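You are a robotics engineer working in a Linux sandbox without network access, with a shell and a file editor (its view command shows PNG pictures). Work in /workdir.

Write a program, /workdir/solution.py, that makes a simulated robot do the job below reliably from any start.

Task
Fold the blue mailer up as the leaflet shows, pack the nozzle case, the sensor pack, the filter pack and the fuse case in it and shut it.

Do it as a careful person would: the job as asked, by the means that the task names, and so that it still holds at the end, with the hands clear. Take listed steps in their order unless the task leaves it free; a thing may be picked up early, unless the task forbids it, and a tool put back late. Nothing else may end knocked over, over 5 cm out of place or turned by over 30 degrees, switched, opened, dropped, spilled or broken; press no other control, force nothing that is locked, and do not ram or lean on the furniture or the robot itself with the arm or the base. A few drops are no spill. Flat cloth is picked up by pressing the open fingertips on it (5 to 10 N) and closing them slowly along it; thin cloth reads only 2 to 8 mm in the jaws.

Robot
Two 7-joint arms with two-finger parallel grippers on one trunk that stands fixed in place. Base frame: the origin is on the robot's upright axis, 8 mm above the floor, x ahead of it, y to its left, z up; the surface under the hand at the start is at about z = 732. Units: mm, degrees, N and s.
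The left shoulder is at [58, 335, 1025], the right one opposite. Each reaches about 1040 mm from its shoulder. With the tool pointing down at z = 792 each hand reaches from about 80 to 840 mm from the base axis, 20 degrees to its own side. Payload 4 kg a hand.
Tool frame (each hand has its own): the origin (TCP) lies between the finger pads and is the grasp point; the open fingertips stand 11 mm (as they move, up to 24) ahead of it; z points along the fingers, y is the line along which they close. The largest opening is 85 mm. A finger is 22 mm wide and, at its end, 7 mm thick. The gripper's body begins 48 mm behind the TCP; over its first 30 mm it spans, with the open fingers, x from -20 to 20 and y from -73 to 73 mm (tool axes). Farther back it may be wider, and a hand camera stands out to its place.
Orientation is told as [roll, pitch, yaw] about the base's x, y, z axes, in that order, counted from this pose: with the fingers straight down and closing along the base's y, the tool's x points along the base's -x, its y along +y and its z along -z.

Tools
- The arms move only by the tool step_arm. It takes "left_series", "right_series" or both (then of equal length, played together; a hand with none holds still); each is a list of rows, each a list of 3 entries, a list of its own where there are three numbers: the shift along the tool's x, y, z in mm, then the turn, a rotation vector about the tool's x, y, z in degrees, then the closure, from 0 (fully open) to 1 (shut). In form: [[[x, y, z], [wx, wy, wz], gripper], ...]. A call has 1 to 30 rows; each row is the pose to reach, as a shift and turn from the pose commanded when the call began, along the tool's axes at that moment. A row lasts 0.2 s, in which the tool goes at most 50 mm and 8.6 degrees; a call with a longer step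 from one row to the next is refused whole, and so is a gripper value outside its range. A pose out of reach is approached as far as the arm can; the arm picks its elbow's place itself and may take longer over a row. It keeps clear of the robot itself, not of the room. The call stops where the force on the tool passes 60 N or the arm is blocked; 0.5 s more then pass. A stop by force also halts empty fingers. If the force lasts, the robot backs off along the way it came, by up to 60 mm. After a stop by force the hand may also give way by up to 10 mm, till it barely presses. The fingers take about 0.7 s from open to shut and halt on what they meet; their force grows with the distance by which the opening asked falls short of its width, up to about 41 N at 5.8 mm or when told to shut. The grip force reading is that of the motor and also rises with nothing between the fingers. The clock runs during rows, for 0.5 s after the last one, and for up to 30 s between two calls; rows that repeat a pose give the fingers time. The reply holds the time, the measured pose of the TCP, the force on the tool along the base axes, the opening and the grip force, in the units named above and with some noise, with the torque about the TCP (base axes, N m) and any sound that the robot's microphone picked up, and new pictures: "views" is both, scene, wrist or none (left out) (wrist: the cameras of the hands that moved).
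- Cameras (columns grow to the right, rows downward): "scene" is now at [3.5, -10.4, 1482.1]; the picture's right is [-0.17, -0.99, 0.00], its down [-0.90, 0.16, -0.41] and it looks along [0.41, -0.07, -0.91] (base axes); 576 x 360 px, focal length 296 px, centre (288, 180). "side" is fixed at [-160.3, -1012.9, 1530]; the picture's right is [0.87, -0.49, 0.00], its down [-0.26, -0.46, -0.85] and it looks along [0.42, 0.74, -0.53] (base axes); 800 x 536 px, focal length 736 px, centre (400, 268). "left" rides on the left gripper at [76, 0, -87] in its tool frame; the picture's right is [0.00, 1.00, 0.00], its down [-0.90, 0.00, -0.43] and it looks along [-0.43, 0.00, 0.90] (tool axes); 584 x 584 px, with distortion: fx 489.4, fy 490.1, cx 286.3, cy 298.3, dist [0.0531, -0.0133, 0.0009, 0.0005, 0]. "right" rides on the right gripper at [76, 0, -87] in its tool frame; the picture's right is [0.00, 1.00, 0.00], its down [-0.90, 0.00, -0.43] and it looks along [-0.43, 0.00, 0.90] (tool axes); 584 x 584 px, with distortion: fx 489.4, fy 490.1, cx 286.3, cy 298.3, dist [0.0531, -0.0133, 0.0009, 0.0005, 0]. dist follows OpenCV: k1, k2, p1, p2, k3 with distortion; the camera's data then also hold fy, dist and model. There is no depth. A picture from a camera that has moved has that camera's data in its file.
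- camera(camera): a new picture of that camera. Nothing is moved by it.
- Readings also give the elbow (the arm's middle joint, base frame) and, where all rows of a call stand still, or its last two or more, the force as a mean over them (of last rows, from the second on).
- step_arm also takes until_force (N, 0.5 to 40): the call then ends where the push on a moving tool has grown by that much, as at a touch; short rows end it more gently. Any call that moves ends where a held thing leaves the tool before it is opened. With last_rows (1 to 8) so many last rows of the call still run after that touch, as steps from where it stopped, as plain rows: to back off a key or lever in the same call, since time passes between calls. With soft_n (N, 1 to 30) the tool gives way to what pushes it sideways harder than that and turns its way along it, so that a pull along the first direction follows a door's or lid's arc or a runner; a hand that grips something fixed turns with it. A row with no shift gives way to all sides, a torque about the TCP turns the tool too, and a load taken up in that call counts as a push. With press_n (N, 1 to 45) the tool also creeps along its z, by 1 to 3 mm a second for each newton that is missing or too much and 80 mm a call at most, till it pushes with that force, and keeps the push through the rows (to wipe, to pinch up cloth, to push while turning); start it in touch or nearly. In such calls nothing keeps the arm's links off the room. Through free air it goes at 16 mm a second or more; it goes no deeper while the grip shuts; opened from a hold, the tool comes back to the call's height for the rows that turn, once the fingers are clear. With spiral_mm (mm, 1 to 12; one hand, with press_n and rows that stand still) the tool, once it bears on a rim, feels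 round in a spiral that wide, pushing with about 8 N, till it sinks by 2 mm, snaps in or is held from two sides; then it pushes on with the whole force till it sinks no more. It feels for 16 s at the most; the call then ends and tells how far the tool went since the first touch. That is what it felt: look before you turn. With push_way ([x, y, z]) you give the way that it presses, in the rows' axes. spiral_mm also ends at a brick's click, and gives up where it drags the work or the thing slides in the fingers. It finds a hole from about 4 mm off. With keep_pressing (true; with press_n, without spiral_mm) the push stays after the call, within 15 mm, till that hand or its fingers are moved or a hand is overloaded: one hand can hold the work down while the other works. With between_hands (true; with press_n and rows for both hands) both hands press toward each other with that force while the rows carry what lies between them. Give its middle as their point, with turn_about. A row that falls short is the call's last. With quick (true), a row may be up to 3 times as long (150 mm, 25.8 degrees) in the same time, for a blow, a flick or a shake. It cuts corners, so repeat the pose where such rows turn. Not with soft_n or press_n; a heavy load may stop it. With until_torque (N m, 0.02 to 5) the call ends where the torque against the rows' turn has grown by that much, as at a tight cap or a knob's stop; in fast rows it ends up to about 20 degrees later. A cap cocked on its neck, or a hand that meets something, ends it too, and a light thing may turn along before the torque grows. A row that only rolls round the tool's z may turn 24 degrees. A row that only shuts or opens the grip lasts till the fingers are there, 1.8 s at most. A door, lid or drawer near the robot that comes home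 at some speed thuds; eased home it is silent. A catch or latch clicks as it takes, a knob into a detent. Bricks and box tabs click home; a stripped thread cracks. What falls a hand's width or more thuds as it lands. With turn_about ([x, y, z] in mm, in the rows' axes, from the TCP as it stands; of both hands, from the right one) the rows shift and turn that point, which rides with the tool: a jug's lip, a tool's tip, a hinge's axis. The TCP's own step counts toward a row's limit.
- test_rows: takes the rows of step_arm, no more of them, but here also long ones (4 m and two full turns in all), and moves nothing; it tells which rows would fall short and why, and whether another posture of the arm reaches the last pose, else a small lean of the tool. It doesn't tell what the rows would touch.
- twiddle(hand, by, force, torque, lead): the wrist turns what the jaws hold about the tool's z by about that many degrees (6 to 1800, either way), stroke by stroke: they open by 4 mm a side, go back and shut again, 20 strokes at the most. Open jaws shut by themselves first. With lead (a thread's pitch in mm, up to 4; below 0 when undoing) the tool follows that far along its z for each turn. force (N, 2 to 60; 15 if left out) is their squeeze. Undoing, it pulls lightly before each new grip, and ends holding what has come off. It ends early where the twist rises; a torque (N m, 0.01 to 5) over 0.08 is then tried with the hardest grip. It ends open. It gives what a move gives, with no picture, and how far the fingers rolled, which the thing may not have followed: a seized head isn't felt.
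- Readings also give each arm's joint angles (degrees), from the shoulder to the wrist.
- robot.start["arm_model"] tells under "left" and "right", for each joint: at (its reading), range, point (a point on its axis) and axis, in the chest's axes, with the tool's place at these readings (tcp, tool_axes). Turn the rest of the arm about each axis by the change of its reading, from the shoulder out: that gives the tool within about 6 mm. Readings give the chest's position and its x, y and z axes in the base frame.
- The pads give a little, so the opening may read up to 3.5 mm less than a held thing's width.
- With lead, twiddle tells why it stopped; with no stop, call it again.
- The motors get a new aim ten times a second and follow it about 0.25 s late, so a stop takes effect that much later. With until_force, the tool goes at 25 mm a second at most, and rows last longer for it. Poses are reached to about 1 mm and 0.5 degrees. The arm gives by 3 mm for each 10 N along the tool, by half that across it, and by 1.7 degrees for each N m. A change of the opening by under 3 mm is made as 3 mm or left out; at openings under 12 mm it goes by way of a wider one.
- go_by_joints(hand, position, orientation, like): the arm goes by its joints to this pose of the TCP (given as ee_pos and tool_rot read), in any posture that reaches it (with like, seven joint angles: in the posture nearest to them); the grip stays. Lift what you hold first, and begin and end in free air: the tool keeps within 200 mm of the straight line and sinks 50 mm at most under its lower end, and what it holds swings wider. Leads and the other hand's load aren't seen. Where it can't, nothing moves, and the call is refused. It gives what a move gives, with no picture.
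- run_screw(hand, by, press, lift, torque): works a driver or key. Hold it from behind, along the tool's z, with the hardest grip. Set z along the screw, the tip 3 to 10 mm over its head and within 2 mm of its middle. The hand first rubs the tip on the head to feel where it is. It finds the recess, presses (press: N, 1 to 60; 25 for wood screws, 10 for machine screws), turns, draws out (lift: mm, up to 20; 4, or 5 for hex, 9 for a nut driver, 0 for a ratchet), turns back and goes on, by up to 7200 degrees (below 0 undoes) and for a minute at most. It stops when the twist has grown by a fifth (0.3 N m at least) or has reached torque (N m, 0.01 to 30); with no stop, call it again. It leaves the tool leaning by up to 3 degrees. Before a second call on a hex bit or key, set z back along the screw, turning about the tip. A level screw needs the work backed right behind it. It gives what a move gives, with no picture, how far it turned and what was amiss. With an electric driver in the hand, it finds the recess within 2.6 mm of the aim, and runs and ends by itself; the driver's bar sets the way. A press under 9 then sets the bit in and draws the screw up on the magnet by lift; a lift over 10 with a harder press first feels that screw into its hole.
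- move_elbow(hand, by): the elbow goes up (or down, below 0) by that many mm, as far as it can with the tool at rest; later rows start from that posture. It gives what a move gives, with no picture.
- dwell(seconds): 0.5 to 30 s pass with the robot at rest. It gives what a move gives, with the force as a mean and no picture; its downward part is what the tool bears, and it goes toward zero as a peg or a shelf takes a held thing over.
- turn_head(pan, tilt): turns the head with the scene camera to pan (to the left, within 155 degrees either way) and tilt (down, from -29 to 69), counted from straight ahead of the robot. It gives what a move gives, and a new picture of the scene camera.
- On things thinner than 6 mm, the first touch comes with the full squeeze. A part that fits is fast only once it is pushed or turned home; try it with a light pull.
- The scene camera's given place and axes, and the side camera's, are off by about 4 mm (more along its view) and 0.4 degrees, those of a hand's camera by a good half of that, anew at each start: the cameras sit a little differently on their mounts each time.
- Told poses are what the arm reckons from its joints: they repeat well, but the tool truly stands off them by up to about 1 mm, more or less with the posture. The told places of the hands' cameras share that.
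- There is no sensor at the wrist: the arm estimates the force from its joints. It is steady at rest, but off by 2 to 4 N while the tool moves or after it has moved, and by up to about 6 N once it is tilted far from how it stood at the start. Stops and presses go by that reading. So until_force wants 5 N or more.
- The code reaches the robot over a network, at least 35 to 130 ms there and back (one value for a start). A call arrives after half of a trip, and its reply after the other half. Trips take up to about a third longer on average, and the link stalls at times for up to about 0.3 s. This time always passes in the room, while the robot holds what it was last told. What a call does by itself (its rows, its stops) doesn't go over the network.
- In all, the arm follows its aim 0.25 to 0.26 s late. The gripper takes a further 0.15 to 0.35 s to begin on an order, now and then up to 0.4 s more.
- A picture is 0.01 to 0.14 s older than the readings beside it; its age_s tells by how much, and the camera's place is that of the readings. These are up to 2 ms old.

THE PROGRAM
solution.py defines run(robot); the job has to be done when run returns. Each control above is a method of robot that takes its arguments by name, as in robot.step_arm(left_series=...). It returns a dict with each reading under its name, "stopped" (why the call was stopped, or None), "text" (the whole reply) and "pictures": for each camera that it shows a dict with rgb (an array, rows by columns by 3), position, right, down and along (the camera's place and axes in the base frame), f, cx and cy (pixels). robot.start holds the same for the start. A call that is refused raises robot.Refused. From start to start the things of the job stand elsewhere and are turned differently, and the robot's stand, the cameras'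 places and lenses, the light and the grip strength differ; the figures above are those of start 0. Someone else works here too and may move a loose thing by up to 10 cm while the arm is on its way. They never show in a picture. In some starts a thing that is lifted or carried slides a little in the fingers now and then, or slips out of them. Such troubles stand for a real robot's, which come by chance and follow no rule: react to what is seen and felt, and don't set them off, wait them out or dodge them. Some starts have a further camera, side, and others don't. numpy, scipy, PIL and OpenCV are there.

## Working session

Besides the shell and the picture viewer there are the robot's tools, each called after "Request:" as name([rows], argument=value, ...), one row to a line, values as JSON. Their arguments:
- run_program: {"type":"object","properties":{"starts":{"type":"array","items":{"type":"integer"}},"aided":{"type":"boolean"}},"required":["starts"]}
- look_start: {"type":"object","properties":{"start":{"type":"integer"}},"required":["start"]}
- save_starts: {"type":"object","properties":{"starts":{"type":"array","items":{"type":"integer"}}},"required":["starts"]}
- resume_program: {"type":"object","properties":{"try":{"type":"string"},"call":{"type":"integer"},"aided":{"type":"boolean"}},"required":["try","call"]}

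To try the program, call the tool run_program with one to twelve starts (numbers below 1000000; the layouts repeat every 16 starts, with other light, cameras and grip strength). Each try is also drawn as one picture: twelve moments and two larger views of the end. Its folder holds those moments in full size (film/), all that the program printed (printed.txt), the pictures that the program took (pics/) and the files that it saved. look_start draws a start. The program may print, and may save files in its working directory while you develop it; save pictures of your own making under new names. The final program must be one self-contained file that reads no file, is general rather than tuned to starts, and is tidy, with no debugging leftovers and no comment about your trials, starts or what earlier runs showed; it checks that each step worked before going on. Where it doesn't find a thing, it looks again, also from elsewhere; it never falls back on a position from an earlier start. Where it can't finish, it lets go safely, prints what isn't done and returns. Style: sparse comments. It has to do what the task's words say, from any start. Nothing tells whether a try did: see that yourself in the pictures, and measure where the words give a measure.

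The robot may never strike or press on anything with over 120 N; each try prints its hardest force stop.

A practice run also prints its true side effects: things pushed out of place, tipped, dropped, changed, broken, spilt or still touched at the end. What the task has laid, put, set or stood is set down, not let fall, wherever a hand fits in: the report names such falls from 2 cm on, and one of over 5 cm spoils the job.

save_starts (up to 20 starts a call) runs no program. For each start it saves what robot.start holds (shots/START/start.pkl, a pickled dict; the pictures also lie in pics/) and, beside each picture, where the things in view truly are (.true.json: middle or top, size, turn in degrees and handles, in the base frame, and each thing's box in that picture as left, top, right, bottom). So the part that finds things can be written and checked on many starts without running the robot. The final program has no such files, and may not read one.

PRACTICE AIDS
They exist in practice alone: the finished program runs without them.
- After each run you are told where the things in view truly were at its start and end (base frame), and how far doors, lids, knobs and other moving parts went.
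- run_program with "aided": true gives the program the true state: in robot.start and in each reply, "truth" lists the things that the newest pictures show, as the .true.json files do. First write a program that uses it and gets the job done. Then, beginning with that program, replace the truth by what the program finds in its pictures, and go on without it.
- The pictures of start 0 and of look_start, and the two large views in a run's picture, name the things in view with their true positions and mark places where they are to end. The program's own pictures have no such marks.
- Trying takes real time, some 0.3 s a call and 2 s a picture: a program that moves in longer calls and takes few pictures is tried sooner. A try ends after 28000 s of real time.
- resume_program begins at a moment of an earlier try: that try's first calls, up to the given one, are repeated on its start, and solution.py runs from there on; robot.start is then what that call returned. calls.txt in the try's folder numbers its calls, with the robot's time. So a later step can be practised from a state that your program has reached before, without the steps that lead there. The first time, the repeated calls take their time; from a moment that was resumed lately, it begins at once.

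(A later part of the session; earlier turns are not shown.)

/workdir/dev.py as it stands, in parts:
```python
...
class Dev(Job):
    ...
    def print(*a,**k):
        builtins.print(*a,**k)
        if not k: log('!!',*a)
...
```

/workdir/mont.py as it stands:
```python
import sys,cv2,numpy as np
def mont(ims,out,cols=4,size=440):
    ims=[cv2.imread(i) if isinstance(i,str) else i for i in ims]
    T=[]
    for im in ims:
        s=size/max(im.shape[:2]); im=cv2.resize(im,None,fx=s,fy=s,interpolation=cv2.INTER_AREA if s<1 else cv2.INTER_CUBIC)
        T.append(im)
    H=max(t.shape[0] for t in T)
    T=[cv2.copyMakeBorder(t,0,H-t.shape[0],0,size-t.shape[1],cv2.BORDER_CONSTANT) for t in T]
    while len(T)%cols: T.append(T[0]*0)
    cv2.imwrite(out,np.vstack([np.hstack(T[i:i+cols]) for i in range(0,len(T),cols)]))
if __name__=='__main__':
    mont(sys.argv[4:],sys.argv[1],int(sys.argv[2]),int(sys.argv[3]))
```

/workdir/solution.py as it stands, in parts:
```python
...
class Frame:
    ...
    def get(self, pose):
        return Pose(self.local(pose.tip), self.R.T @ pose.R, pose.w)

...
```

View /tmp/m.png

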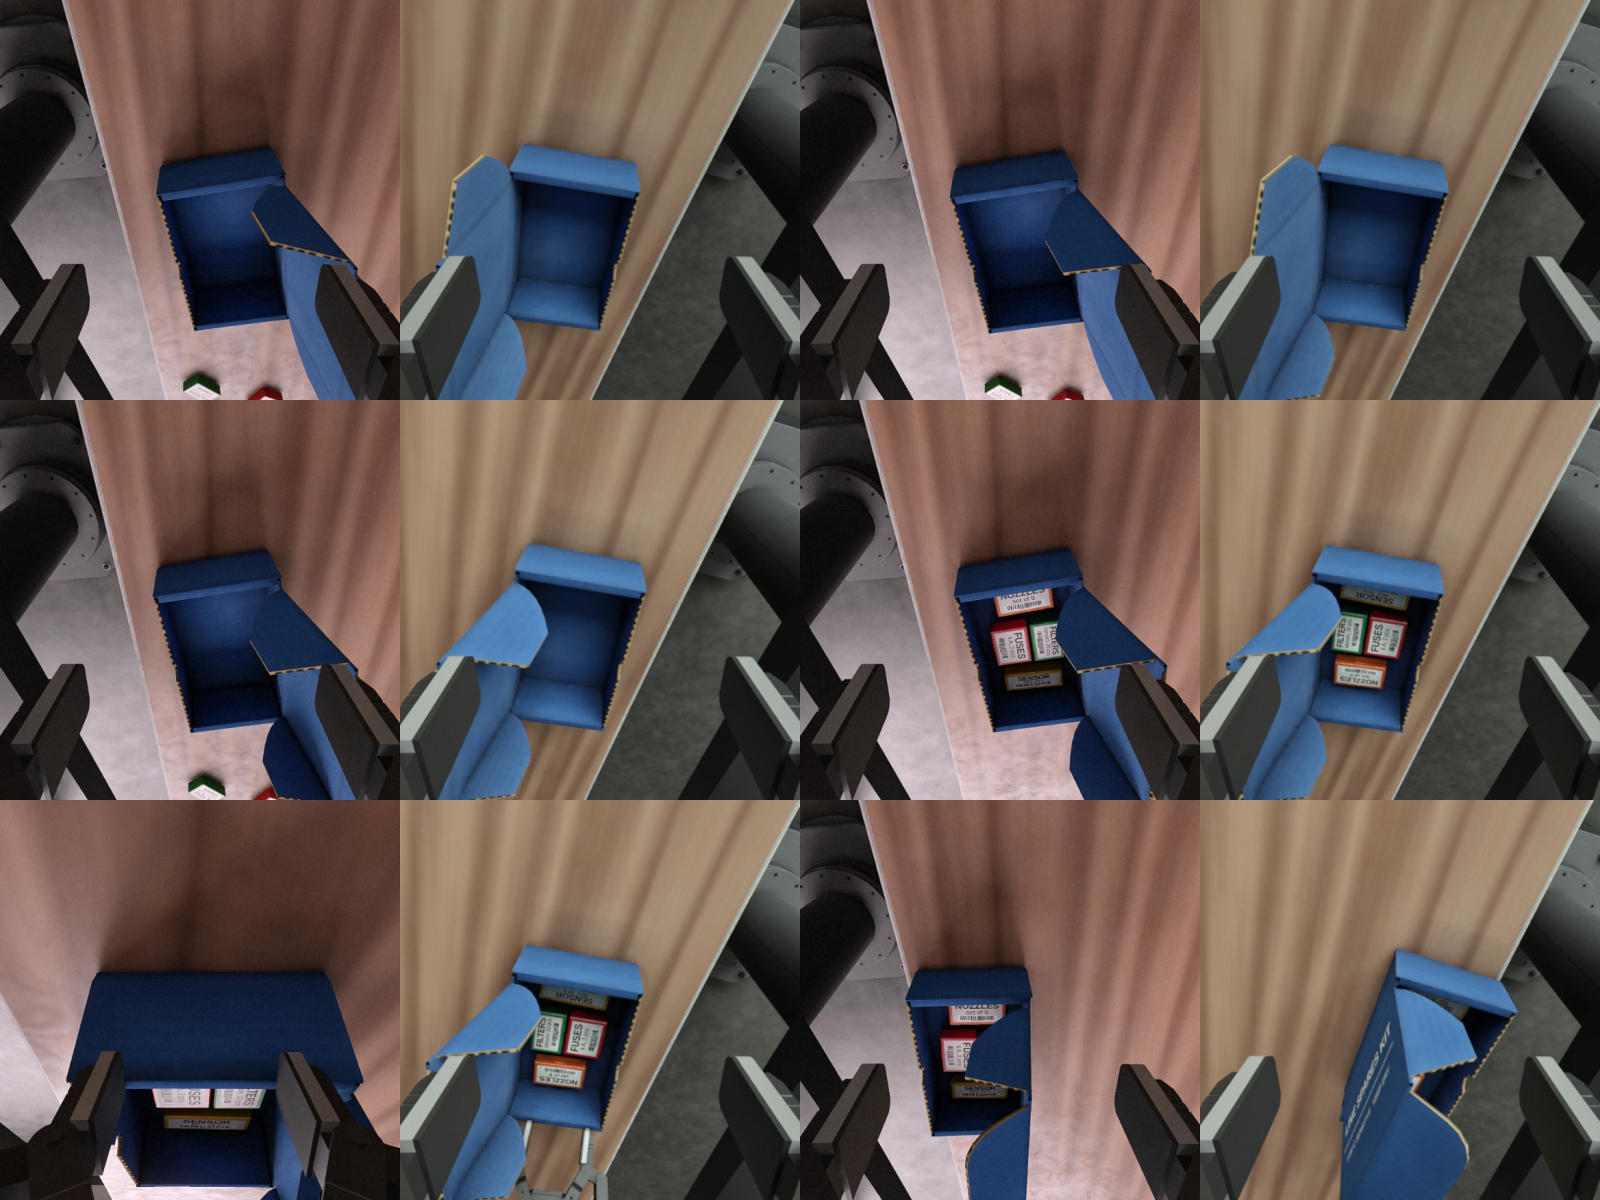

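```bash
cd /workdir && cat > probe.py <<'EOF'
def run(robot):
    T = {}
    for c in ('scene', 'left', 'right'):
        T.update({t['name']: t for t in robot.camera(camera=c)['truth']})
    print({n.replace('blue mailer ', ''): t['now'] for n, t in T.items() if 'now' in t})
    print({n: (t['centre'], t.get('yaw'), t.get('tilt')) for n, t in T.items() if 'now' not in t and 'centre' in t})
EOF
cp probe.py solution.py; grep -h "LOOK" runs/074*/log.txt | grep -o "[LR]w=[0-9]*/[0-9]*" | awk -F'[=/]' '$3>70 && $3<110 {print $1, $2-$3}' | sort | uniq -c | sort -k2,2 -k3,3n | awk '{printf "%s:%s(%s) ",$2,$3,$1}'; echo; for d in runs/074*; do echo $d; grep -B3 "CHECKPOINT [89] " $d/log.txt | grep LOOK | grep -o "[LR]w=[0-9]*/[0-9]*" | tr '\n' ' '; grep -A400 "CHECKPOINT 7 " $d/log.txt | grep -m2 "^[0-9]* t[0-9]* wait" | grep -o "[LR]w=[0-9]*" | tr '\n' ' '; echo; done
```

```text
Lw:5(51) Lw:6(52) Lw:7(42) Lw:8(44) Lw:9(2) Lw:10(24) Rw:0(26) Rw:2(24) Rw:3(102) Rw:4(47) 
runs/074_start1
Lw=97/89 Lw=97/89 Rw=99/95 Lw=156 Lw=89 Rw=164 
runs/074_start12
Lw=99/94 Lw=99/94 Rw=97/95 Lw=162 Lw=94 Rw=166 
runs/074_start13
Lw=101/94 Lw=101/94 Rw=96/96 Lw=162 Lw=94 Rw=168 
runs/074_start14
Lw=101/96 Lw=101/96 Rw=100/97 Lw=166 Lw=96 Rw=169 
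runs/074_start15
Lw=98/88 Lw=98/88 Rw=93/90 Lw=155 Lw=88 Rw=158 
runs/074_start3
Lw=98/92 Lw=98/92 Rw=99/96 Lw=161 Lw=92 Rw=168 
runs/074_start4
Lw=98/92 Lw=98/92 Rw=96/92 Lw=161 Lw=92 Rw=162 
runs/074_start9
Lw=100/93 Lw=100/93 Rw=96/93 Lw=162 Lw=93 Rw=163 
```

Request:
resume_program(try="081_start107", call=331, aided=true)

```text
start 107: the program ran to its end; ended at 537 s after 3 calls; force stops 0; side effects: none; picture: runs/082_start107/film.png
truly, at the start (base frame, mm): blue mailer middle [450.0, -12.0, 733.0], turned -85.0 degrees; nozzle case middle [554.0, 310.0, 740.0], turned 117.0 degrees; blue mailer inside top [454.0, -12.0, 735.0], turned -85.0 degrees; sensor pack middle [669.0, 152.0, 740.0], turned 82.0 degrees; filter pack middle [373.0, -278.0, 740.0], turned 125.0 degrees; fuse case middle [466.0, -384.0, 740.0], turned 49.0 degrees; blue mailer right inner wall middle [466.0, -202.0, 733.0], turned to 0.0 degrees (shut 90.0, open 0.0); blue mailer right wall top middle [464.0, -171.0, 733.0], turned to 0.0 degrees (shut 90.0, open 0.0); blue mailer right outer wall middle [461.0, -139.0, 733.0], turned to -0.0 degrees (shut 90.0, open 0.0); blue mailer right back ear middle [544.0, -124.0, 733.0], turned to 0.0 degrees (shut 90.0, open 0.0); blue mailer right front ear middle [377.0, -139.0, 733.0], turned to -0.0 degrees (shut 90.0, open 0.0); blue mailer left inner wall middle [433.0, 177.0, 733.0], turned to 0.0 degrees (shut 90.0, open 0.0); blue mailer left wall top middle [436.0, 146.0, 733.0], turned to 0.0 degrees (shut 90.0, open 0.0); blue mailer left back ear middle [522.0, 114.0, 733.0], turned to 0.0 degrees (shut 90.0, open 0.0); blue mailer right lid wing middle [628.0, -105.0, 733.0], turned to 0.0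 degrees (shut 90.0, open 0.0); blue mailer left outer wall middle [438.0, 114.0, 733.0], turned to -0.0 degrees (shut 90.0, open 0.0)
truly, at the end (base frame, mm): blue mailer middle [434.0, 1.0, 733.0], turned -90.0 degrees; nozzle case middle [554.0, 310.0, 740.0], turned 117.0 degrees; blue mailer inside top [438.0, 1.0, 735.0], turned -90.0 degrees; sensor pack middle [693.0, 256.0, 740.0], turned 83.0 degrees; filter pack middle [364.0, -321.0, 740.0], turned 125.0 degrees; fuse case middle [466.0, -384.0, 740.0], turned 49.0 degrees; blue mailer right lid wing middle [481.0, -84.0, 849.0], turned to 96.6 degrees (shut 90.0, open 0.0); blue mailer left lid wing middle [482.0, 84.0, 849.0], turned to 98.8 degrees (shut 90.0, open 0.0); blue mailer tuck flap middle [517.0, 0.0, 922.0], turned to -0.2 degrees (shut 90.0, open 0.0); blue mailer right wall top middle [434.0, -94.0, 790.0], turned to 92.7 degrees (shut 90.0, open 0.0); blue mailer left wall top middle [435.0, 96.0, 790.0], turned to 91.6 degrees (shut 90.0, open 0.0); blue mailer lid middle [502.0, 0.0, 844.0], turned to -11.2 degrees (shut 90.0, open 0.0); blue mailer right outer wall middle [434.0, -98.0, 762.0], turned to 89.5 degrees (shut 90.0, open 0.0); blue mailer left outer wall middle [435.0, 99.0, 762.0], turned to 89.5 degrees (shut 90.0, open 0.0); blue mailer left inner wall middle [435.0, 92.0, 762.0], turned to 87.7 degrees (shut 90.0, open 0.0); blue mailer right inner wall middle [434.0, -91.0, 762.0], turned to 86.5 degrees (shut 90.0, open 0.0)
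truly, parts that move: blue mailer right inner wall turns from 90 (shut) to 0 (open) degrees: 0 at the start, 0 to 103.4 on the way, 86.5 at the end; blue mailer right wall top turns from 90 (shut) to 0 (open) degrees: 0 at the start, 0 to 99.1 on the way, 92.7 at the end; blue mailer right outer wall turns from 90 (shut) to 0 (open) degrees: -0 at the start, -0.1 to 90.5 on the way, 89.5 at the end; blue mailer right back ear turns from 90 (shut) to 0 (open) degrees: 0 at the start, -45.8 to 158.8 on the way, 89.5 at the end; blue mailer right front ear turns from 90 (shut) to 0 (open) degrees: -0 at the start, -22.4 to 163.5 on the way, 89.5 at the end; blue mailer left inner wall turns from 90 (shut) to 0 (open) degrees: 0 at the start, 0 to 104.8 on the way, 87.7 at the end; blue mailer left wall top turns from 90 (shut) to 0 (open) degrees: 0 at the start, 0 to 98.1 on the way, 91.6 at the end; blue mailer left back ear turns from 90 (shut) to 0 (open) degrees: 0 at the start, -45.8 to 158 on the way, 89.5 at the end
{'right lid wing': 96.6, 'left lid wing': 98.8, 'tuck flap': -0.2, 'right wall top': 92.7, 'left wall top': 91.6, 'lid': -11.2, 'right outer wall': 89.5, 'left outer wall': 89.5, 'left inner wall': 87.7, 'right inner wall': 86.5}
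{'blue mailer': ([434.0, 1.0, 733.0], -90.0, 0), 'nozzle case': ([554.0, 310.0, 740.0], 117.0, 0), 'sensor pack': ([693.0, 256.0, 740.0], 83.0, 0), 'filter pack': ([364.0, -321.0, 740.0], 125.0, 0), 'fuse case': ([466.0, -384.0, 740.0], 49.0, 0)}
```

Request:
resume_program(try="081_start107", call=426, aided=true)

```text
start 107: the program ran to its end; ended at 663 s after 3 calls; force stops 0; side effects: spares mailer lid is still touched; spare filters is still touched; picture: runs/083_start107/film.png
truly, at the start (base frame, mm): blue mailer middle [450.0, -12.0, 733.0], turned -85.0 degrees; nozzle case middle [554.0, 310.0, 740.0], turned 117.0 degrees; blue mailer inside top [454.0, -12.0, 735.0], turned -85.0 degrees; sensor pack middle [669.0, 152.0, 740.0], turned 82.0 degrees; filter pack middle [373.0, -278.0, 740.0], turned 125.0 degrees; fuse case middle [466.0, -384.0, 740.0], turned 49.0 degrees; blue mailer right inner wall middle [466.0, -202.0, 733.0], turned to 0.0 degrees (shut 90.0, open 0.0); blue mailer right wall top middle [464.0, -171.0, 733.0], turned to 0.0 degrees (shut 90.0, open 0.0); blue mailer right outer wall middle [461.0, -139.0, 733.0], turned to -0.0 degrees (shut 90.0, open 0.0); blue mailer right back ear middle [544.0, -124.0, 733.0], turned to 0.0 degrees (shut 90.0, open 0.0); blue mailer right front ear middle [377.0, -139.0, 733.0], turned to -0.0 degrees (shut 90.0, open 0.0); blue mailer left inner wall middle [433.0, 177.0, 733.0], turned to 0.0 degrees (shut 90.0, open 0.0); blue mailer left wall top middle [436.0, 146.0, 733.0], turned to 0.0 degrees (shut 90.0, open 0.0); blue mailer left back ear middle [522.0, 114.0, 733.0], turned to 0.0 degrees (shut 90.0, open 0.0); blue mailer right lid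 wing middle [628.0, -105.0, 733.0], turned to 0.0 degrees (shut 90.0, open 0.0); blue mailer left outer wall middle [438.0, 114.0, 733.0], turned to -0.0 degrees (shut 90.0, open 0.0)
truly, at the end (base frame, mm): blue mailer middle [437.0, 3.0, 733.0], turned -90.0 degrees; nozzle case middle [442.0, 60.0, 743.0], turned 0.0 degrees; blue mailer inside top [441.0, 3.0, 735.0], turned -90.0 degrees; sensor pack middle [439.0, -57.0, 743.0], turned -1.0 degrees; filter pack middle [462.0, -2.0, 743.0], turned -90.0 degrees; fuse case middle [466.0, -384.0, 740.0], turned 49.0 degrees; blue mailer back wall middle [494.0, 2.0, 762.0], turned to 89.2 degrees (shut 90.0, open 0.0); blue mailer front wall middle [381.0, 3.0, 761.0], turned to 89.5 degrees (shut 90.0, open 0.0); blue mailer right inner wall middle [437.0, -89.0, 762.0], turned to 86.6 degrees (shut 90.0, open 0.0); blue mailer lid middle [513.0, 2.0, 842.0], turned to -19.0 degrees (shut 90.0, open 0.0); blue mailer right outer wall middle [437.0, -96.0, 762.0], turned to 89.5 degrees (shut 90.0, open 0.0); blue mailer right wall top middle [437.0, -92.0, 790.0], turned to 92.7 degrees (shut 90.0, open 0.0); blue mailer left inner wall middle [438.0, 94.0, 762.0], turned to 87.7 degrees (shut 90.0, open 0.0); blue mailer left outer wall middle [438.0, 101.0, 762.0], turned to 89.5 degrees (shut 90.0, open 0.0); blue mailer left wall top middle [438.0, 98.0, 790.0], turned to 91.6 degrees (shut 90.0, open 0.0); blue mailer right front ear middle [405.0, -92.0, 761.0], turned to 89.5 degrees (shut 90.0, open 0.0)
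truly, parts that move: blue mailer right inner wall turns from 90 (shut) to 0 (open) degrees: 0 at the start, 0 to 86.6 on the way, 86.6 at the end; blue mailer right wall top turns from 90 (shut) to 0 (open) degrees: 0 at the start, 0 to 92.7 on the way, 92.7 at the end; blue mailer right outer wall turns from 90 (shut) to 0 (open) degrees: -0 at the start, -0 to 89.5 on the way, 89.5 at the end; blue mailer right back ear turns from 90 (shut) to 0 (open) degrees: 0 at the start, 0 to 89.5 on the way, 89.5 at the end; blue mailer right front ear turns from 90 (shut) to 0 (open) degrees: -0 at the start, -0 to 89.5 on the way, 89.5 at the end; blue mailer left inner wall turns from 90 (shut) to 0 (open) degrees: 0 at the start, 0 to 87.7 on the way, 87.7 at the end; blue mailer left wall top turns from 90 (shut) to 0 (open) degrees: 0 at the start, 0 to 91.6 on the way, 91.6 at the end; blue mailer left back ear turns from 90 (shut) to 0 (open) degrees: 0 at the start, 0 to 90 on the way, 89.5 at the end
{'back wall': 89.2, 'front wall': 89.5, 'right inner wall': 86.6, 'right back ear': 89.5, 'lid': -19.0, 'right outer wall': 89.5, 'right wall top': 92.7, 'left inner wall': 87.7, 'left back ear': 89.5, 'left outer wall': 89.5, 'left wall top': 91.6, 'right front ear': 89.5}
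{'blue mailer': ([437.0, 3.0, 733.0], -90.0, 0), 'nozzle case': ([442.0, 60.0, 743.0], 0.0, 0), 'sensor pack': ([439.0, -57.0, 743.0], -1.0, 0), 'filter pack': ([462.0, -2.0, 743.0], -90.0, 0), 'fuse case': ([466.0, -384.0, 740.0], 49.0, 0)}
```

Request:
resume_program(try="081_start107", call=436, aided=true)

```text
start 107: the program ran to its end; ended at 684 s after 3 calls; force stops 0; side effects: none; picture: runs/084_start107/film.png
truly, at the start (base frame, mm): blue mailer middle [450.0, -12.0, 733.0], turned -85.0 degrees; nozzle case middle [554.0, 310.0, 740.0], turned 117.0 degrees; blue mailer inside top [454.0, -12.0, 735.0], turned -85.0 degrees; sensor pack middle [669.0, 152.0, 740.0], turned 82.0 degrees; filter pack middle [373.0, -278.0, 740.0], turned 125.0 degrees; fuse case middle [466.0, -384.0, 740.0], turned 49.0 degrees; blue mailer right inner wall middle [466.0, -202.0, 733.0], turned to 0.0 degrees (shut 90.0, open 0.0); blue mailer right wall top middle [464.0, -171.0, 733.0], turned to 0.0 degrees (shut 90.0, open 0.0); blue mailer right outer wall middle [461.0, -139.0, 733.0], turned to -0.0 degrees (shut 90.0, open 0.0); blue mailer right back ear middle [544.0, -124.0, 733.0], turned to 0.0 degrees (shut 90.0, open 0.0); blue mailer right front ear middle [377.0, -139.0, 733.0], turned to -0.0 degrees (shut 90.0, open 0.0); blue mailer left inner wall middle [433.0, 177.0, 733.0], turned to 0.0 degrees (shut 90.0, open 0.0); blue mailer left wall top middle [436.0, 146.0, 733.0], turned to 0.0 degrees (shut 90.0, open 0.0); blue mailer left back ear middle [522.0, 114.0, 733.0], turned to 0.0 degrees (shut 90.0, open 0.0); blue mailer right lid wing middle [628.0, -105.0, 733.0], turned to 0.0 degrees (shut 90.0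, open 0.0); blue mailer left outer wall middle [438.0, 114.0, 733.0], turned to -0.0 degrees (shut 90.0, open 0.0)
truly, at the end (base frame, mm): blue mailer middle [446.0, 1.0, 733.0], turned -90.0 degrees; nozzle case middle [451.0, 58.0, 743.0], turned 1.0 degrees; blue mailer inside top [450.0, 1.0, 735.0], turned -90.0 degrees; sensor pack middle [449.0, -59.0, 743.0], turned 0.0 degrees; filter pack middle [363.0, -320.0, 740.0], turned 125.0 degrees; fuse case middle [466.0, -384.0, 740.0], turned 49.0 degrees; blue mailer right lid wing middle [498.0, -90.0, 849.0], turned to 77.2 degrees (shut 90.0, open 0.0); blue mailer left lid wing middle [496.0, 85.0, 849.0], turned to 98.7 degrees (shut 90.0, open 0.0); blue mailer tuck flap middle [518.0, 1.0, 919.0], turned to 39.5 degrees (shut 90.0, open 0.0); blue mailer right wall top middle [447.0, -94.0, 790.0], turned to 92.7 degrees (shut 90.0, open 0.0); blue mailer left wall top middle [446.0, 96.0, 790.0], turned to 91.6 degrees (shut 90.0, open 0.0); blue mailer right outer wall middle [447.0, -98.0, 762.0], turned to 89.5 degrees (shut 90.0, open 0.0); blue mailer right front ear middle [415.0, -95.0, 761.0], turned to 89.5 degrees (shut 90.0, open 0.0); blue mailer left outer wall middle [446.0, 99.0, 762.0], turned to 89.5 degrees (shut 90.0, open 0.0); blue mailer right inner wall middle [447.0, -91.0, 762.0], turned to 86.6 degrees (shut 90.0, open 0.0); blue mailer left front ear middle [414.0, 96.0, 761.0], turned to 89.5 degrees (shut 90.0, open 0.0)
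truly, parts that move: blue mailer right inner wall turns from 90 (shut) to 0 (open) degrees: 0 at the start, 0 to 86.6 on the way, 86.6 at the end; blue mailer right wall top turns from 90 (shut) to 0 (open) degrees: 0 at the start, 0 to 92.7 on the way, 92.7 at the end; blue mailer right outer wall turns from 90 (shut) to 0 (open) degrees: -0 at the start, -0 to 89.5 on the way, 89.5 at the end; blue mailer right back ear turns from 90 (shut) to 0 (open) degrees: 0 at the start, 0 to 0 on the way, 0 at the end; blue mailer right front ear turns from 90 (shut) to 0 (open) degrees: -0 at the start, -0 to 89.5 on the way, 89.5 at the end; blue mailer left inner wall turns from 90 (shut) to 0 (open) degrees: 0 at the start, 0 to 87.7 on the way, 87.7 at the end; blue mailer left wall top turns from 90 (shut) to 0 (open) degrees: 0 at the start, 0 to 91.6 on the way, 91.6 at the end; blue mailer left back ear turns from 90 (shut) to 0 (open) degrees: 0 at the start, 0 to 0 on the way, 0 at the end
{'right lid wing': 77.2, 'left lid wing': 98.7, 'tuck flap': 39.5, 'right wall top': 92.7, 'left wall top': 91.6, 'right outer wall': 89.5, 'right front ear': 89.5, 'left outer wall': 89.5, 'right inner wall': 86.6, 'left front ear': 89.5}
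{'blue mailer': ([446.0, 1.0, 733.0], -90.0, 0), 'nozzle case': ([451.0, 58.0, 743.0], 1.0, 0), 'sensor pack': ([449.0, -59.0, 743.0], 0.0, 0), 'filter pack': ([363.0, -320.0, 740.0], 125.0, 0), 'fuse case': ([466.0, -384.0, 740.0], 49.0, 0)}
```

```bash
cd /workdir/runs/081_start107/pics && python3 ../../../mont.py /tmp/m.png 4 400 432_left.png 438_left.png 443_right.png 449_right.png 452_left.png 453_right.png 464_left.png 465_right.png 475_right.png 479_right.png 486_right.png 514_right.png
```

```text
(no output)
```

View /tmp/m.png

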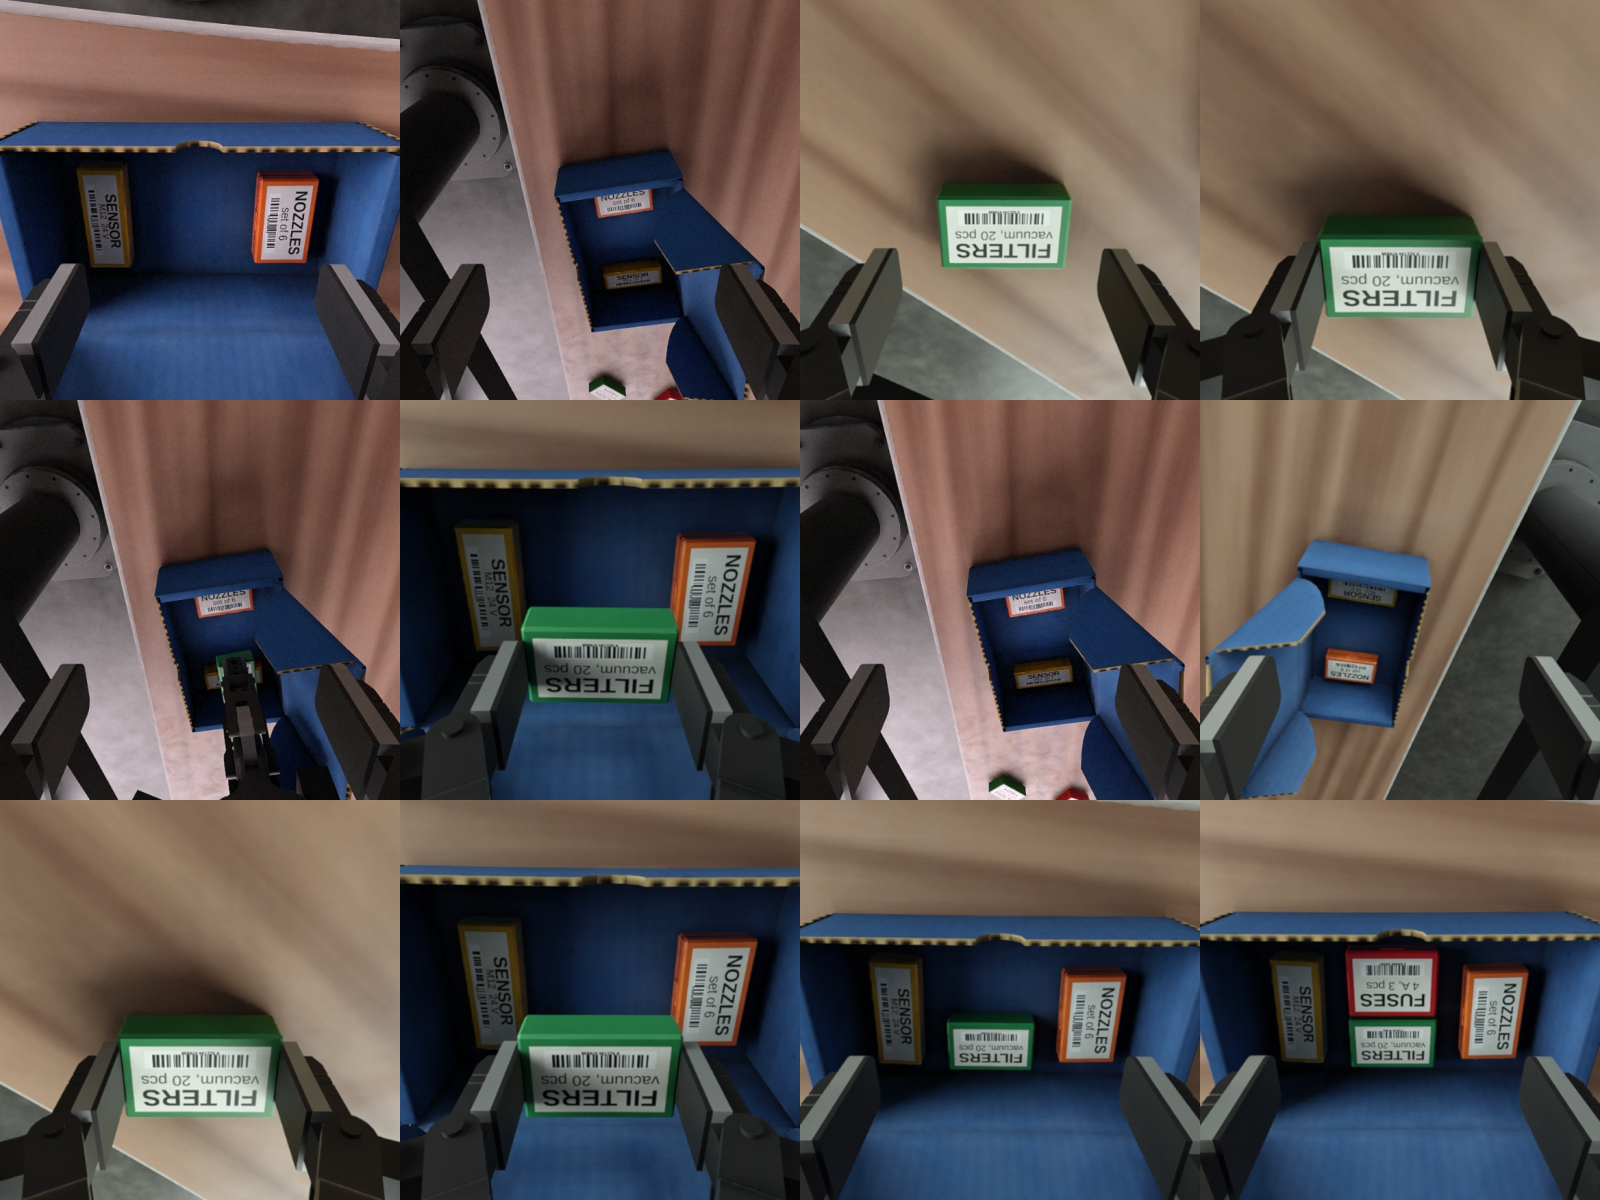

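```bash
cd /workdir; for s in 105 97; do echo == $s; awk '{printf "%s:%d:%s ", $1,$2,substr($4,1,2)}' runs/081_start$s/calls.txt | cut -c1-2600; echo; ls runs/081_start$s/pics | grep png | tr '\n' ' ' | sed 's/.png//g; s/scene/s/g; s/left/l/g; s/right/r/g' | cut -c1-1700; echo; done
```

```text
== 105
1:7:go 2:14:go 3:15:tu 4:16:ca 5:21:st 6:22:dw 7:22:ca 8:22:ca 9:28:st 10:29:dw 11:29:ca 12:29:ca 13:32:st 14:33:dw 15:33:ca 16:33:ca 17:37:st 18:37:ca 19:38:st 20:39:st 21:40:st 22:40:ca 23:43:st 24:43:ca 25:44:st 26:45:st 27:46:st 28:46:ca 29:49:st 30:50:ca 31:50:ca 32:50:ca 33:51:st 34:51:ca 35:51:ca 36:51:ca 37:52:st 38:52:ca 39:58:st 40:58:ca 41:60:st 42:60:ca 43:62:st 44:62:ca 45:67:st 46:68:st 47:68:ca 48:73:st 49:73:ca 50:76:st 51:76:ca 52:79:st 53:79:ca 54:85:st 55:85:ca 56:91:st 57:91:ca 58:92:st 59:92:ca 60:93:st 61:95:st 62:96:st 63:98:st 64:101:st 65:101:ca 66:106:st 67:107:st 68:107:ca 69:107:ca 70:107:ca 71:113:st 72:113:ca 73:116:st 74:116:ca 75:121:st 76:121:ca 77:121:ca 78:122:ca 79:123:st 80:123:ca 81:128:st 82:128:ca 83:130:st 84:130:ca 85:132:st 86:132:ca 87:138:st 88:138:st 89:138:ca 90:144:st 91:144:ca 92:146:st 93:146:ca 94:148:st 95:148:ca 96:153:st 97:153:ca 98:155:st 99:157:st 100:158:st 101:158:ca 102:158:ca 103:158:ca 104:164:st 105:164:ca 106:165:st 107:165:ca 108:171:st 109:171:ca 110:171:ca 111:171:ca 112:172:st 113:172:ca 114:178:st 115:178:ca 116:180:st 117:181:ca 118:183:st 119:183:ca 120:190:st 121:190:st 122:190:ca 123:196:st 124:196:ca 125:198:st 126:198:ca 127:200:st 128:200:ca 129:205:st 130:205:ca 131:207:st 132:209:st 133:210:st 134:210:ca 135:210:ca 136:210:ca 137:216:st 138:216:ca 139:217:st 140:218:ca 141:223:st 142:223:ca 143:224:ca 144:224:ca 145:225:st 146:225:ca 147:230:st 148:230:ca 149:232:st 150:232:ca 151:234:st 152:234:ca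 153:239:st 154:240:st 155:240:ca 156:246:st 157:246:ca 158:248:st 159:248:ca 160:250:st 161:250:ca 162:255:st 163:255:ca 164:256:st 165:261:st 166:261:ca 167:264:st 168:264:ca 169:269:st 170:269:ca 171:269:ca 172:269:ca 173:270:st 174:271:ca 175:276:st 176:276:ca 177:279:st 178:279:ca 179:281:st 180:281:ca 181:287:st 182:288:st 183:288:ca 184:293:st 185:293:ca 186:295:st 187:295:ca 188:297:st 189:297:ca 190:303:st 191:303:ca 192:304:st 193:309:st 194:309:ca 195:311:st 196:311:ca 197:317:st 198:317:ca 199:317:ca 200:317:ca 201:318:st 202:318:ca 203:323:st 204:323:ca 205:325:st 206:325:ca 207:327:st 208:327:ca 209:333:st 210:334:st 211:334:ca 212:339:st 213:339:ca 214:342:st 215:342:ca 216:344:st 217:345:ca 218:351:st 219:351:ca 220:353:st 221:354:st 222:355:st 223:355:ca 224:355:ca 225:355:ca 226:361:st 227:361:ca 228:363:st 229:363:ca 230:369:st 231:369:ca 232:369:ca 233:369:ca 234:370:st 235:370:ca 236:375:st 237:376:ca 238:377:st 239:377:ca 240:380:st 241:380:ca 242:386:st 243:387:st 244:387:ca 245:393:st 246:393:ca 247:395:st 248:395:ca 249:397:st 250:397:ca 251:402:st 252:402:ca 

000_l 000_r 000_s 000_side 005_s 006_s 010_l 011_r 015_l 016_r 020_l 021_r 023_s 027_s 029_s 033_s 035_s 036_l 037_r 039_s 040_l 041_r 043_l 046_l 048_l 050_l 054_r 057_r 059_r 062_r 065_s 068_l 070_l 077_l 081_s 082_l 083_r 086_r 088_r 091_s 092_l 093_r 095_r 098_r 100_r 102_r 106_l 108_l 111_l 113_l 115_s 119_s 120_l 121_r 123_r 125_r 128_s 129_l 130_r 132_r 134_r 137_r 139_r 143_l 145_l 147_l 149_l 152_s 156_s 157_l 158_r 160_r 162_r 165_s 166_l 167_r 169_r 171_r 173_r 175_r 179_l 181_l 183_l 185_l 188_s 191_l 193_l 196_s 197_l 198_r 200_l 202_l 204_l 206_l 210_r 212_r 214_r 216_r 219_s 222_r 224_r 226_s 227_l 228_r 230_r 232_r 234_r 236_r 240_l 242_l 244_l 246_l 248_s 252_s 253_l 254_r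 256_r 258_r 260_s 261_l 262_r 264_r 266_r 268_r 270_r 273_l 276_l 278_l 280_l 282_s 284_r 286_r 288_r 290_r 297_r 300_s 301_l 302_r 305_s 313_s 314_l 315_r 318_s 326_s 327_l 328_r 331_s 339_s 340_l 341_r 343_s 347_s 348_l 349_r 362_s 363_l 364_r 366_s 370_s 371_l 372_r 386_s 387_l 388_r 390_s 395_s 396_l 397_r 399_s 403_s 404_l 405_r 417_s 418_l 419_r 421_s 425_s 426_l 427_r 439_s 440_l 441_r 444_s 447_s 448_l 449_r 476_s 477_l 478_r 481_s 484_s 485_l 486_r 513_s 514_l 515_r 518_s 520_s 521_l 522_r 529_s 530_l 531_r 534_s 536_s 537_l 538_r 545_s 546_l 547_r 549_s 554_s 555_l 556_r 563_s 564_l 565_r 567_l 569_l 573_s 574_l 575_r 578_s 579_l 580_r 585_s 586_l 587_r 591_s 592_l 593_r 595_l 597_l 601_s 602_l 603_r 605_s 606_l 607_r 613_s 614_s 615_l 616_r 620_s 621_l 622_r 626_s 627_l 628_r 630_r 632_r 636_s 637_l 638_r 641_s 642_l 643_r 648_s 649_l 650_r 654_s 655_l 656_r 658_r 660_r 664_s 665_l 666_r 669_s 670_l 671_r 676_s 677_l 678_r 682_s 683_l 684_r 686_s 687_s 688_l 689_r 693_s 694_l

== 97
1:6:go 2:15:go 3:16:tu 4:16:ca 5:22:st 6:23:dw 7:23:ca 8:23:ca 9:28:st 10:29:dw 11:29:ca 12:29:ca 13:32:st 14:33:dw 15:33:ca 16:33:ca 17:36:st 18:36:ca 19:37:st 20:38:st 21:39:st 22:39:ca 23:41:st 24:41:ca 25:42:st 26:42:st 27:43:st 28:43:ca 29:46:st 30:46:ca 31:46:ca 32:46:ca 33:49:st 34:49:ca 35:51:st 36:51:ca 37:52:st 38:53:st 39:55:st 40:57:st 41:59:st 42:59:ca 43:63:st 44:63:st 45:63:ca 46:63:ca 47:64:ca 48:66:st 49:67:st 50:67:ca 51:68:st 52:68:st 53:72:st 54:73:st 55:74:st 56:76:st 57:76:ca 58:76:ca 59:76:ca 60:78:st 61:79:st 62:79:ca 63:80:st 64:81:st 65:82:st 66:86:st 67:87:st 68:87:st 69:89:st 70:89:ca 71:89:ca 72:90:ca 73:92:st 74:92:ca 75:93:st 76:95:st 77:95:st 78:95:ca 79:96:ca 80:96:ca 81:97:st 82:99:st 83:100:st 84:105:st 85:106:st 86:113:st 87:113:st 88:119:dw 89:121:st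 90:122:st 91:125:st 92:125:ca 93:125:ca 94:125:ca 95:127:st 96:127:ca 97:128:st 98:130:st 99:130:ca 100:130:ca 101:130:ca 102:132:st 103:134:st 104:135:st 105:136:st 106:138:st 107:142:st 108:143:st 109:143:ca 110:144:ca 111:144:ca 112:146:st 113:146:ca 114:148:st 115:149:st 116:149:ca 117:150:ca 118:150:ca 119:152:st 120:153:st 121:154:st 122:160:st 123:162:st 124:167:st 125:169:st 126:173:st 127:179:dw 128:182:st 129:183:st 130:185:st 131:185:ca 132:185:ca 133:186:ca 134:189:st 135:189:ca 136:194:st 137:199:st 138:201:st 139:203:st 140:203:ca 141:203:ca 142:203:ca 143:205:st 144:205:ca 145:206:st 146:208:st 147:209:st 148:209:ca 149:209:ca 150:209:ca 151:212:st 152:216:st 153:220:dw 154:224:st 155:227:st 156:231:st 157:234:dw 158:237:st 159:238:st 160:241:st 161:241:ca 162:241:ca 163:241:ca 164:243:st 165:243:ca 166:245:st 167:246:st 168:247:st 169:247:ca 170:247:ca 171:247:ca 172:250:st 173:255:st 174:259:dw 175:263:st 176:266:st 177:269:st 178:273:dw 179:275:st 180:276:st 181:279:st 182:279:ca 183:279:ca 184:279:ca 185:287:st 186:288:st 187:288:ca 188:291:st 189:293:st 190:293:ca 191:293:ca 192:293:ca 193:295:st 194:297:st 195:298:st 196:303:st 197:304:st 198:306:st 199:308:st 200:309:st 201:311:st 202:315:st 203:317:st 204:318:st 205:320:st 206:323:dw 207:326:st 208:328:st 209:332:st 210:333:st 211:334:st 212:335:st 213:338:dw 214:339:st 215:341:st 216:349:st 217:351:st 218:351:ca 219:351:ca 220:351:ca 221:358:st 222:359:st 223:359:ca 224:362:st 225:363:st 226:363:ca 227:363:ca 228:363:ca 229:365:st 230:366:st 231:367:st 232:372:st 233:374:st 234:376:st 235:377:st 236:379:st 237:381:st 238:384:st 239:386:st 240:387:st 241:389:st 242:392:dw 243:394:st 244:396:st 245:399:st 246:400:st 247:401:st 248:402:st 249:404:dw 250:405:st 251:408:st 252:415:st 253:416:st 254:416:

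000_l 000_r 000_s 000_side 005_s 006_s 010_l 011_r 015_l 016_r 020_l 021_r 023_s 027_s 029_s 033_s 035_s 036_l 037_r 039_l 041_l 049_l 053_s 054_l 055_r 058_s 066_s 067_l 068_r 071_s 080_s 081_l 082_r 084_s 088_s 089_l 090_r 105_s 106_l 107_r 109_s 112_s 113_l 114_r 123_s 124_l 125_r 127_s 130_s 131_l 132_r 148_s 149_l 150_r 152_s 158_s 159_l 160_r 162_s 166_s 167_l 168_r 181_s 182_l 183_r 185_s 189_s 190_l 191_r 204_s 205_l 206_r 209_s 212_s 213_l 214_r 243_s 244_l 245_r 248_s 251_s 252_l 253_r 281_s 282_l 283_r 286_s 288_s 289_l 290_r 297_s 298_l 299_r 302_s 304_s 305_l 306_r 313_s 314_l 315_r 317_s 321_s 322_l 323_r 330_s 331_l 332_r 334_l 336_l 340_s 341_l 342_r 344_s 345_l 346_r 351_s 352_l 353_r 357_s 358_l 359_r 361_l 363_l 367_s 368_l 369_r 375_s 376_l 377_r 379_l 381_l 385_s 386_l 387_r 389_s 390_l 391_r 397_s 398_s 399_l 400_r 404_s 405_l 406_r 410_s 411_l 412_r 414_r 416_r 422_r 424_r 426_r 430_s 431_l 432_r 435_s 436_l 437_r 442_s 443_l 444_r 448_s 449_l 450_r 452_r 454_r 460_r 462_r 464_r 468_s 469_l 470_r 473_s 474_l 475_r 480_s 481_l 482_r 486_s 487_l 488_r 490_s 491_s 492_l 493_r 497_s 498_l 499_r 506_s 507_l 508_r 518_s 519_l 520_r 
```

View /workdir/runs/081_start105/film.png

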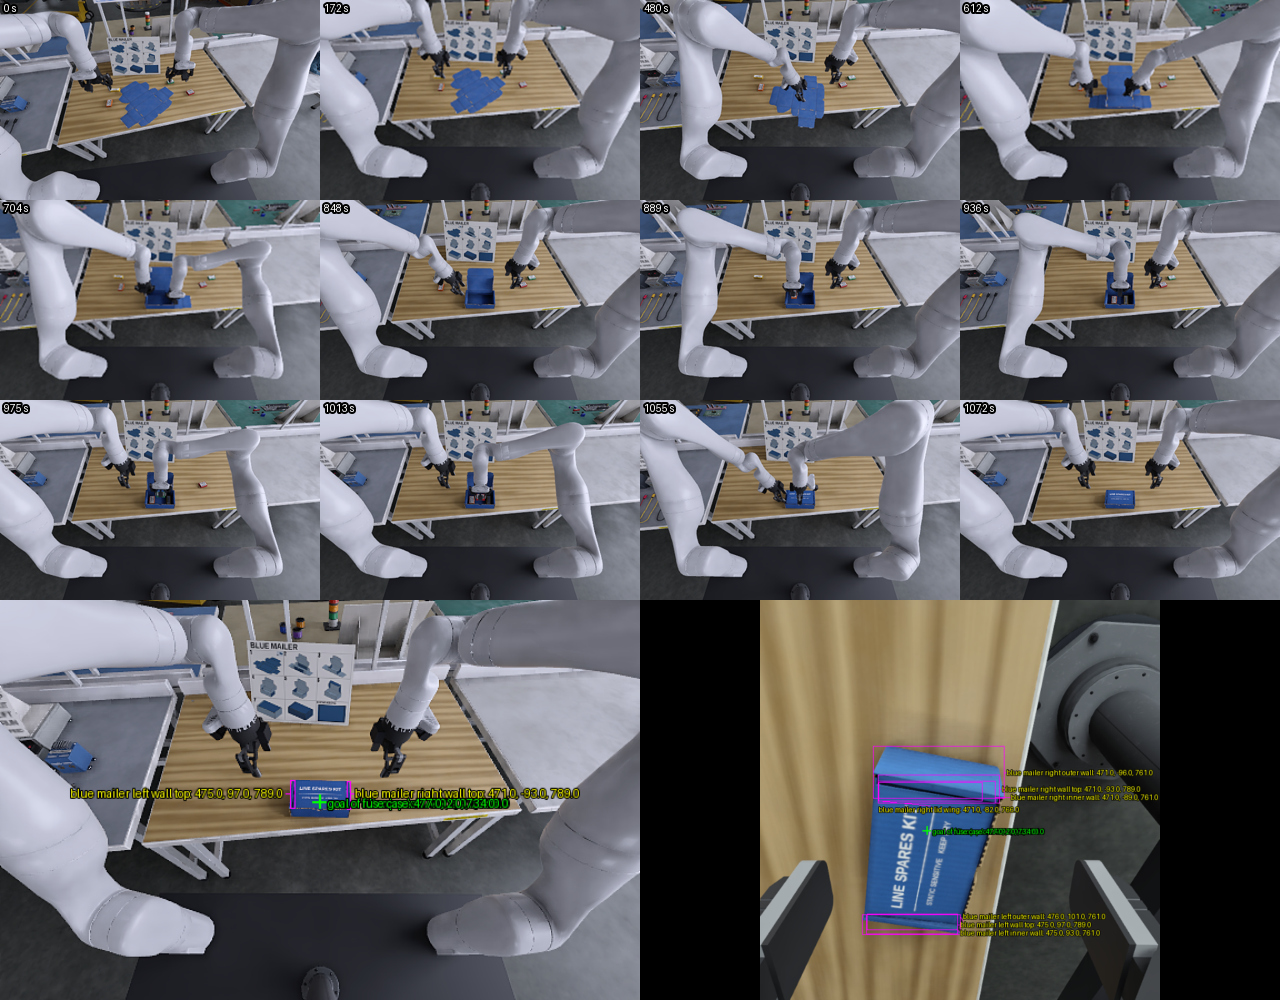

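```bash
cd /workdir/runs/081_start105/pics && python3 ../../../mont.py /tmp/m.png 4 400 035_scene.png 037_right.png 054_right.png 059_right.png 086_right.png 088_right.png 123_right.png 125_right.png 286_right.png 288_right.png 290_right.png 297_right.png
```

```text
(no output)
```

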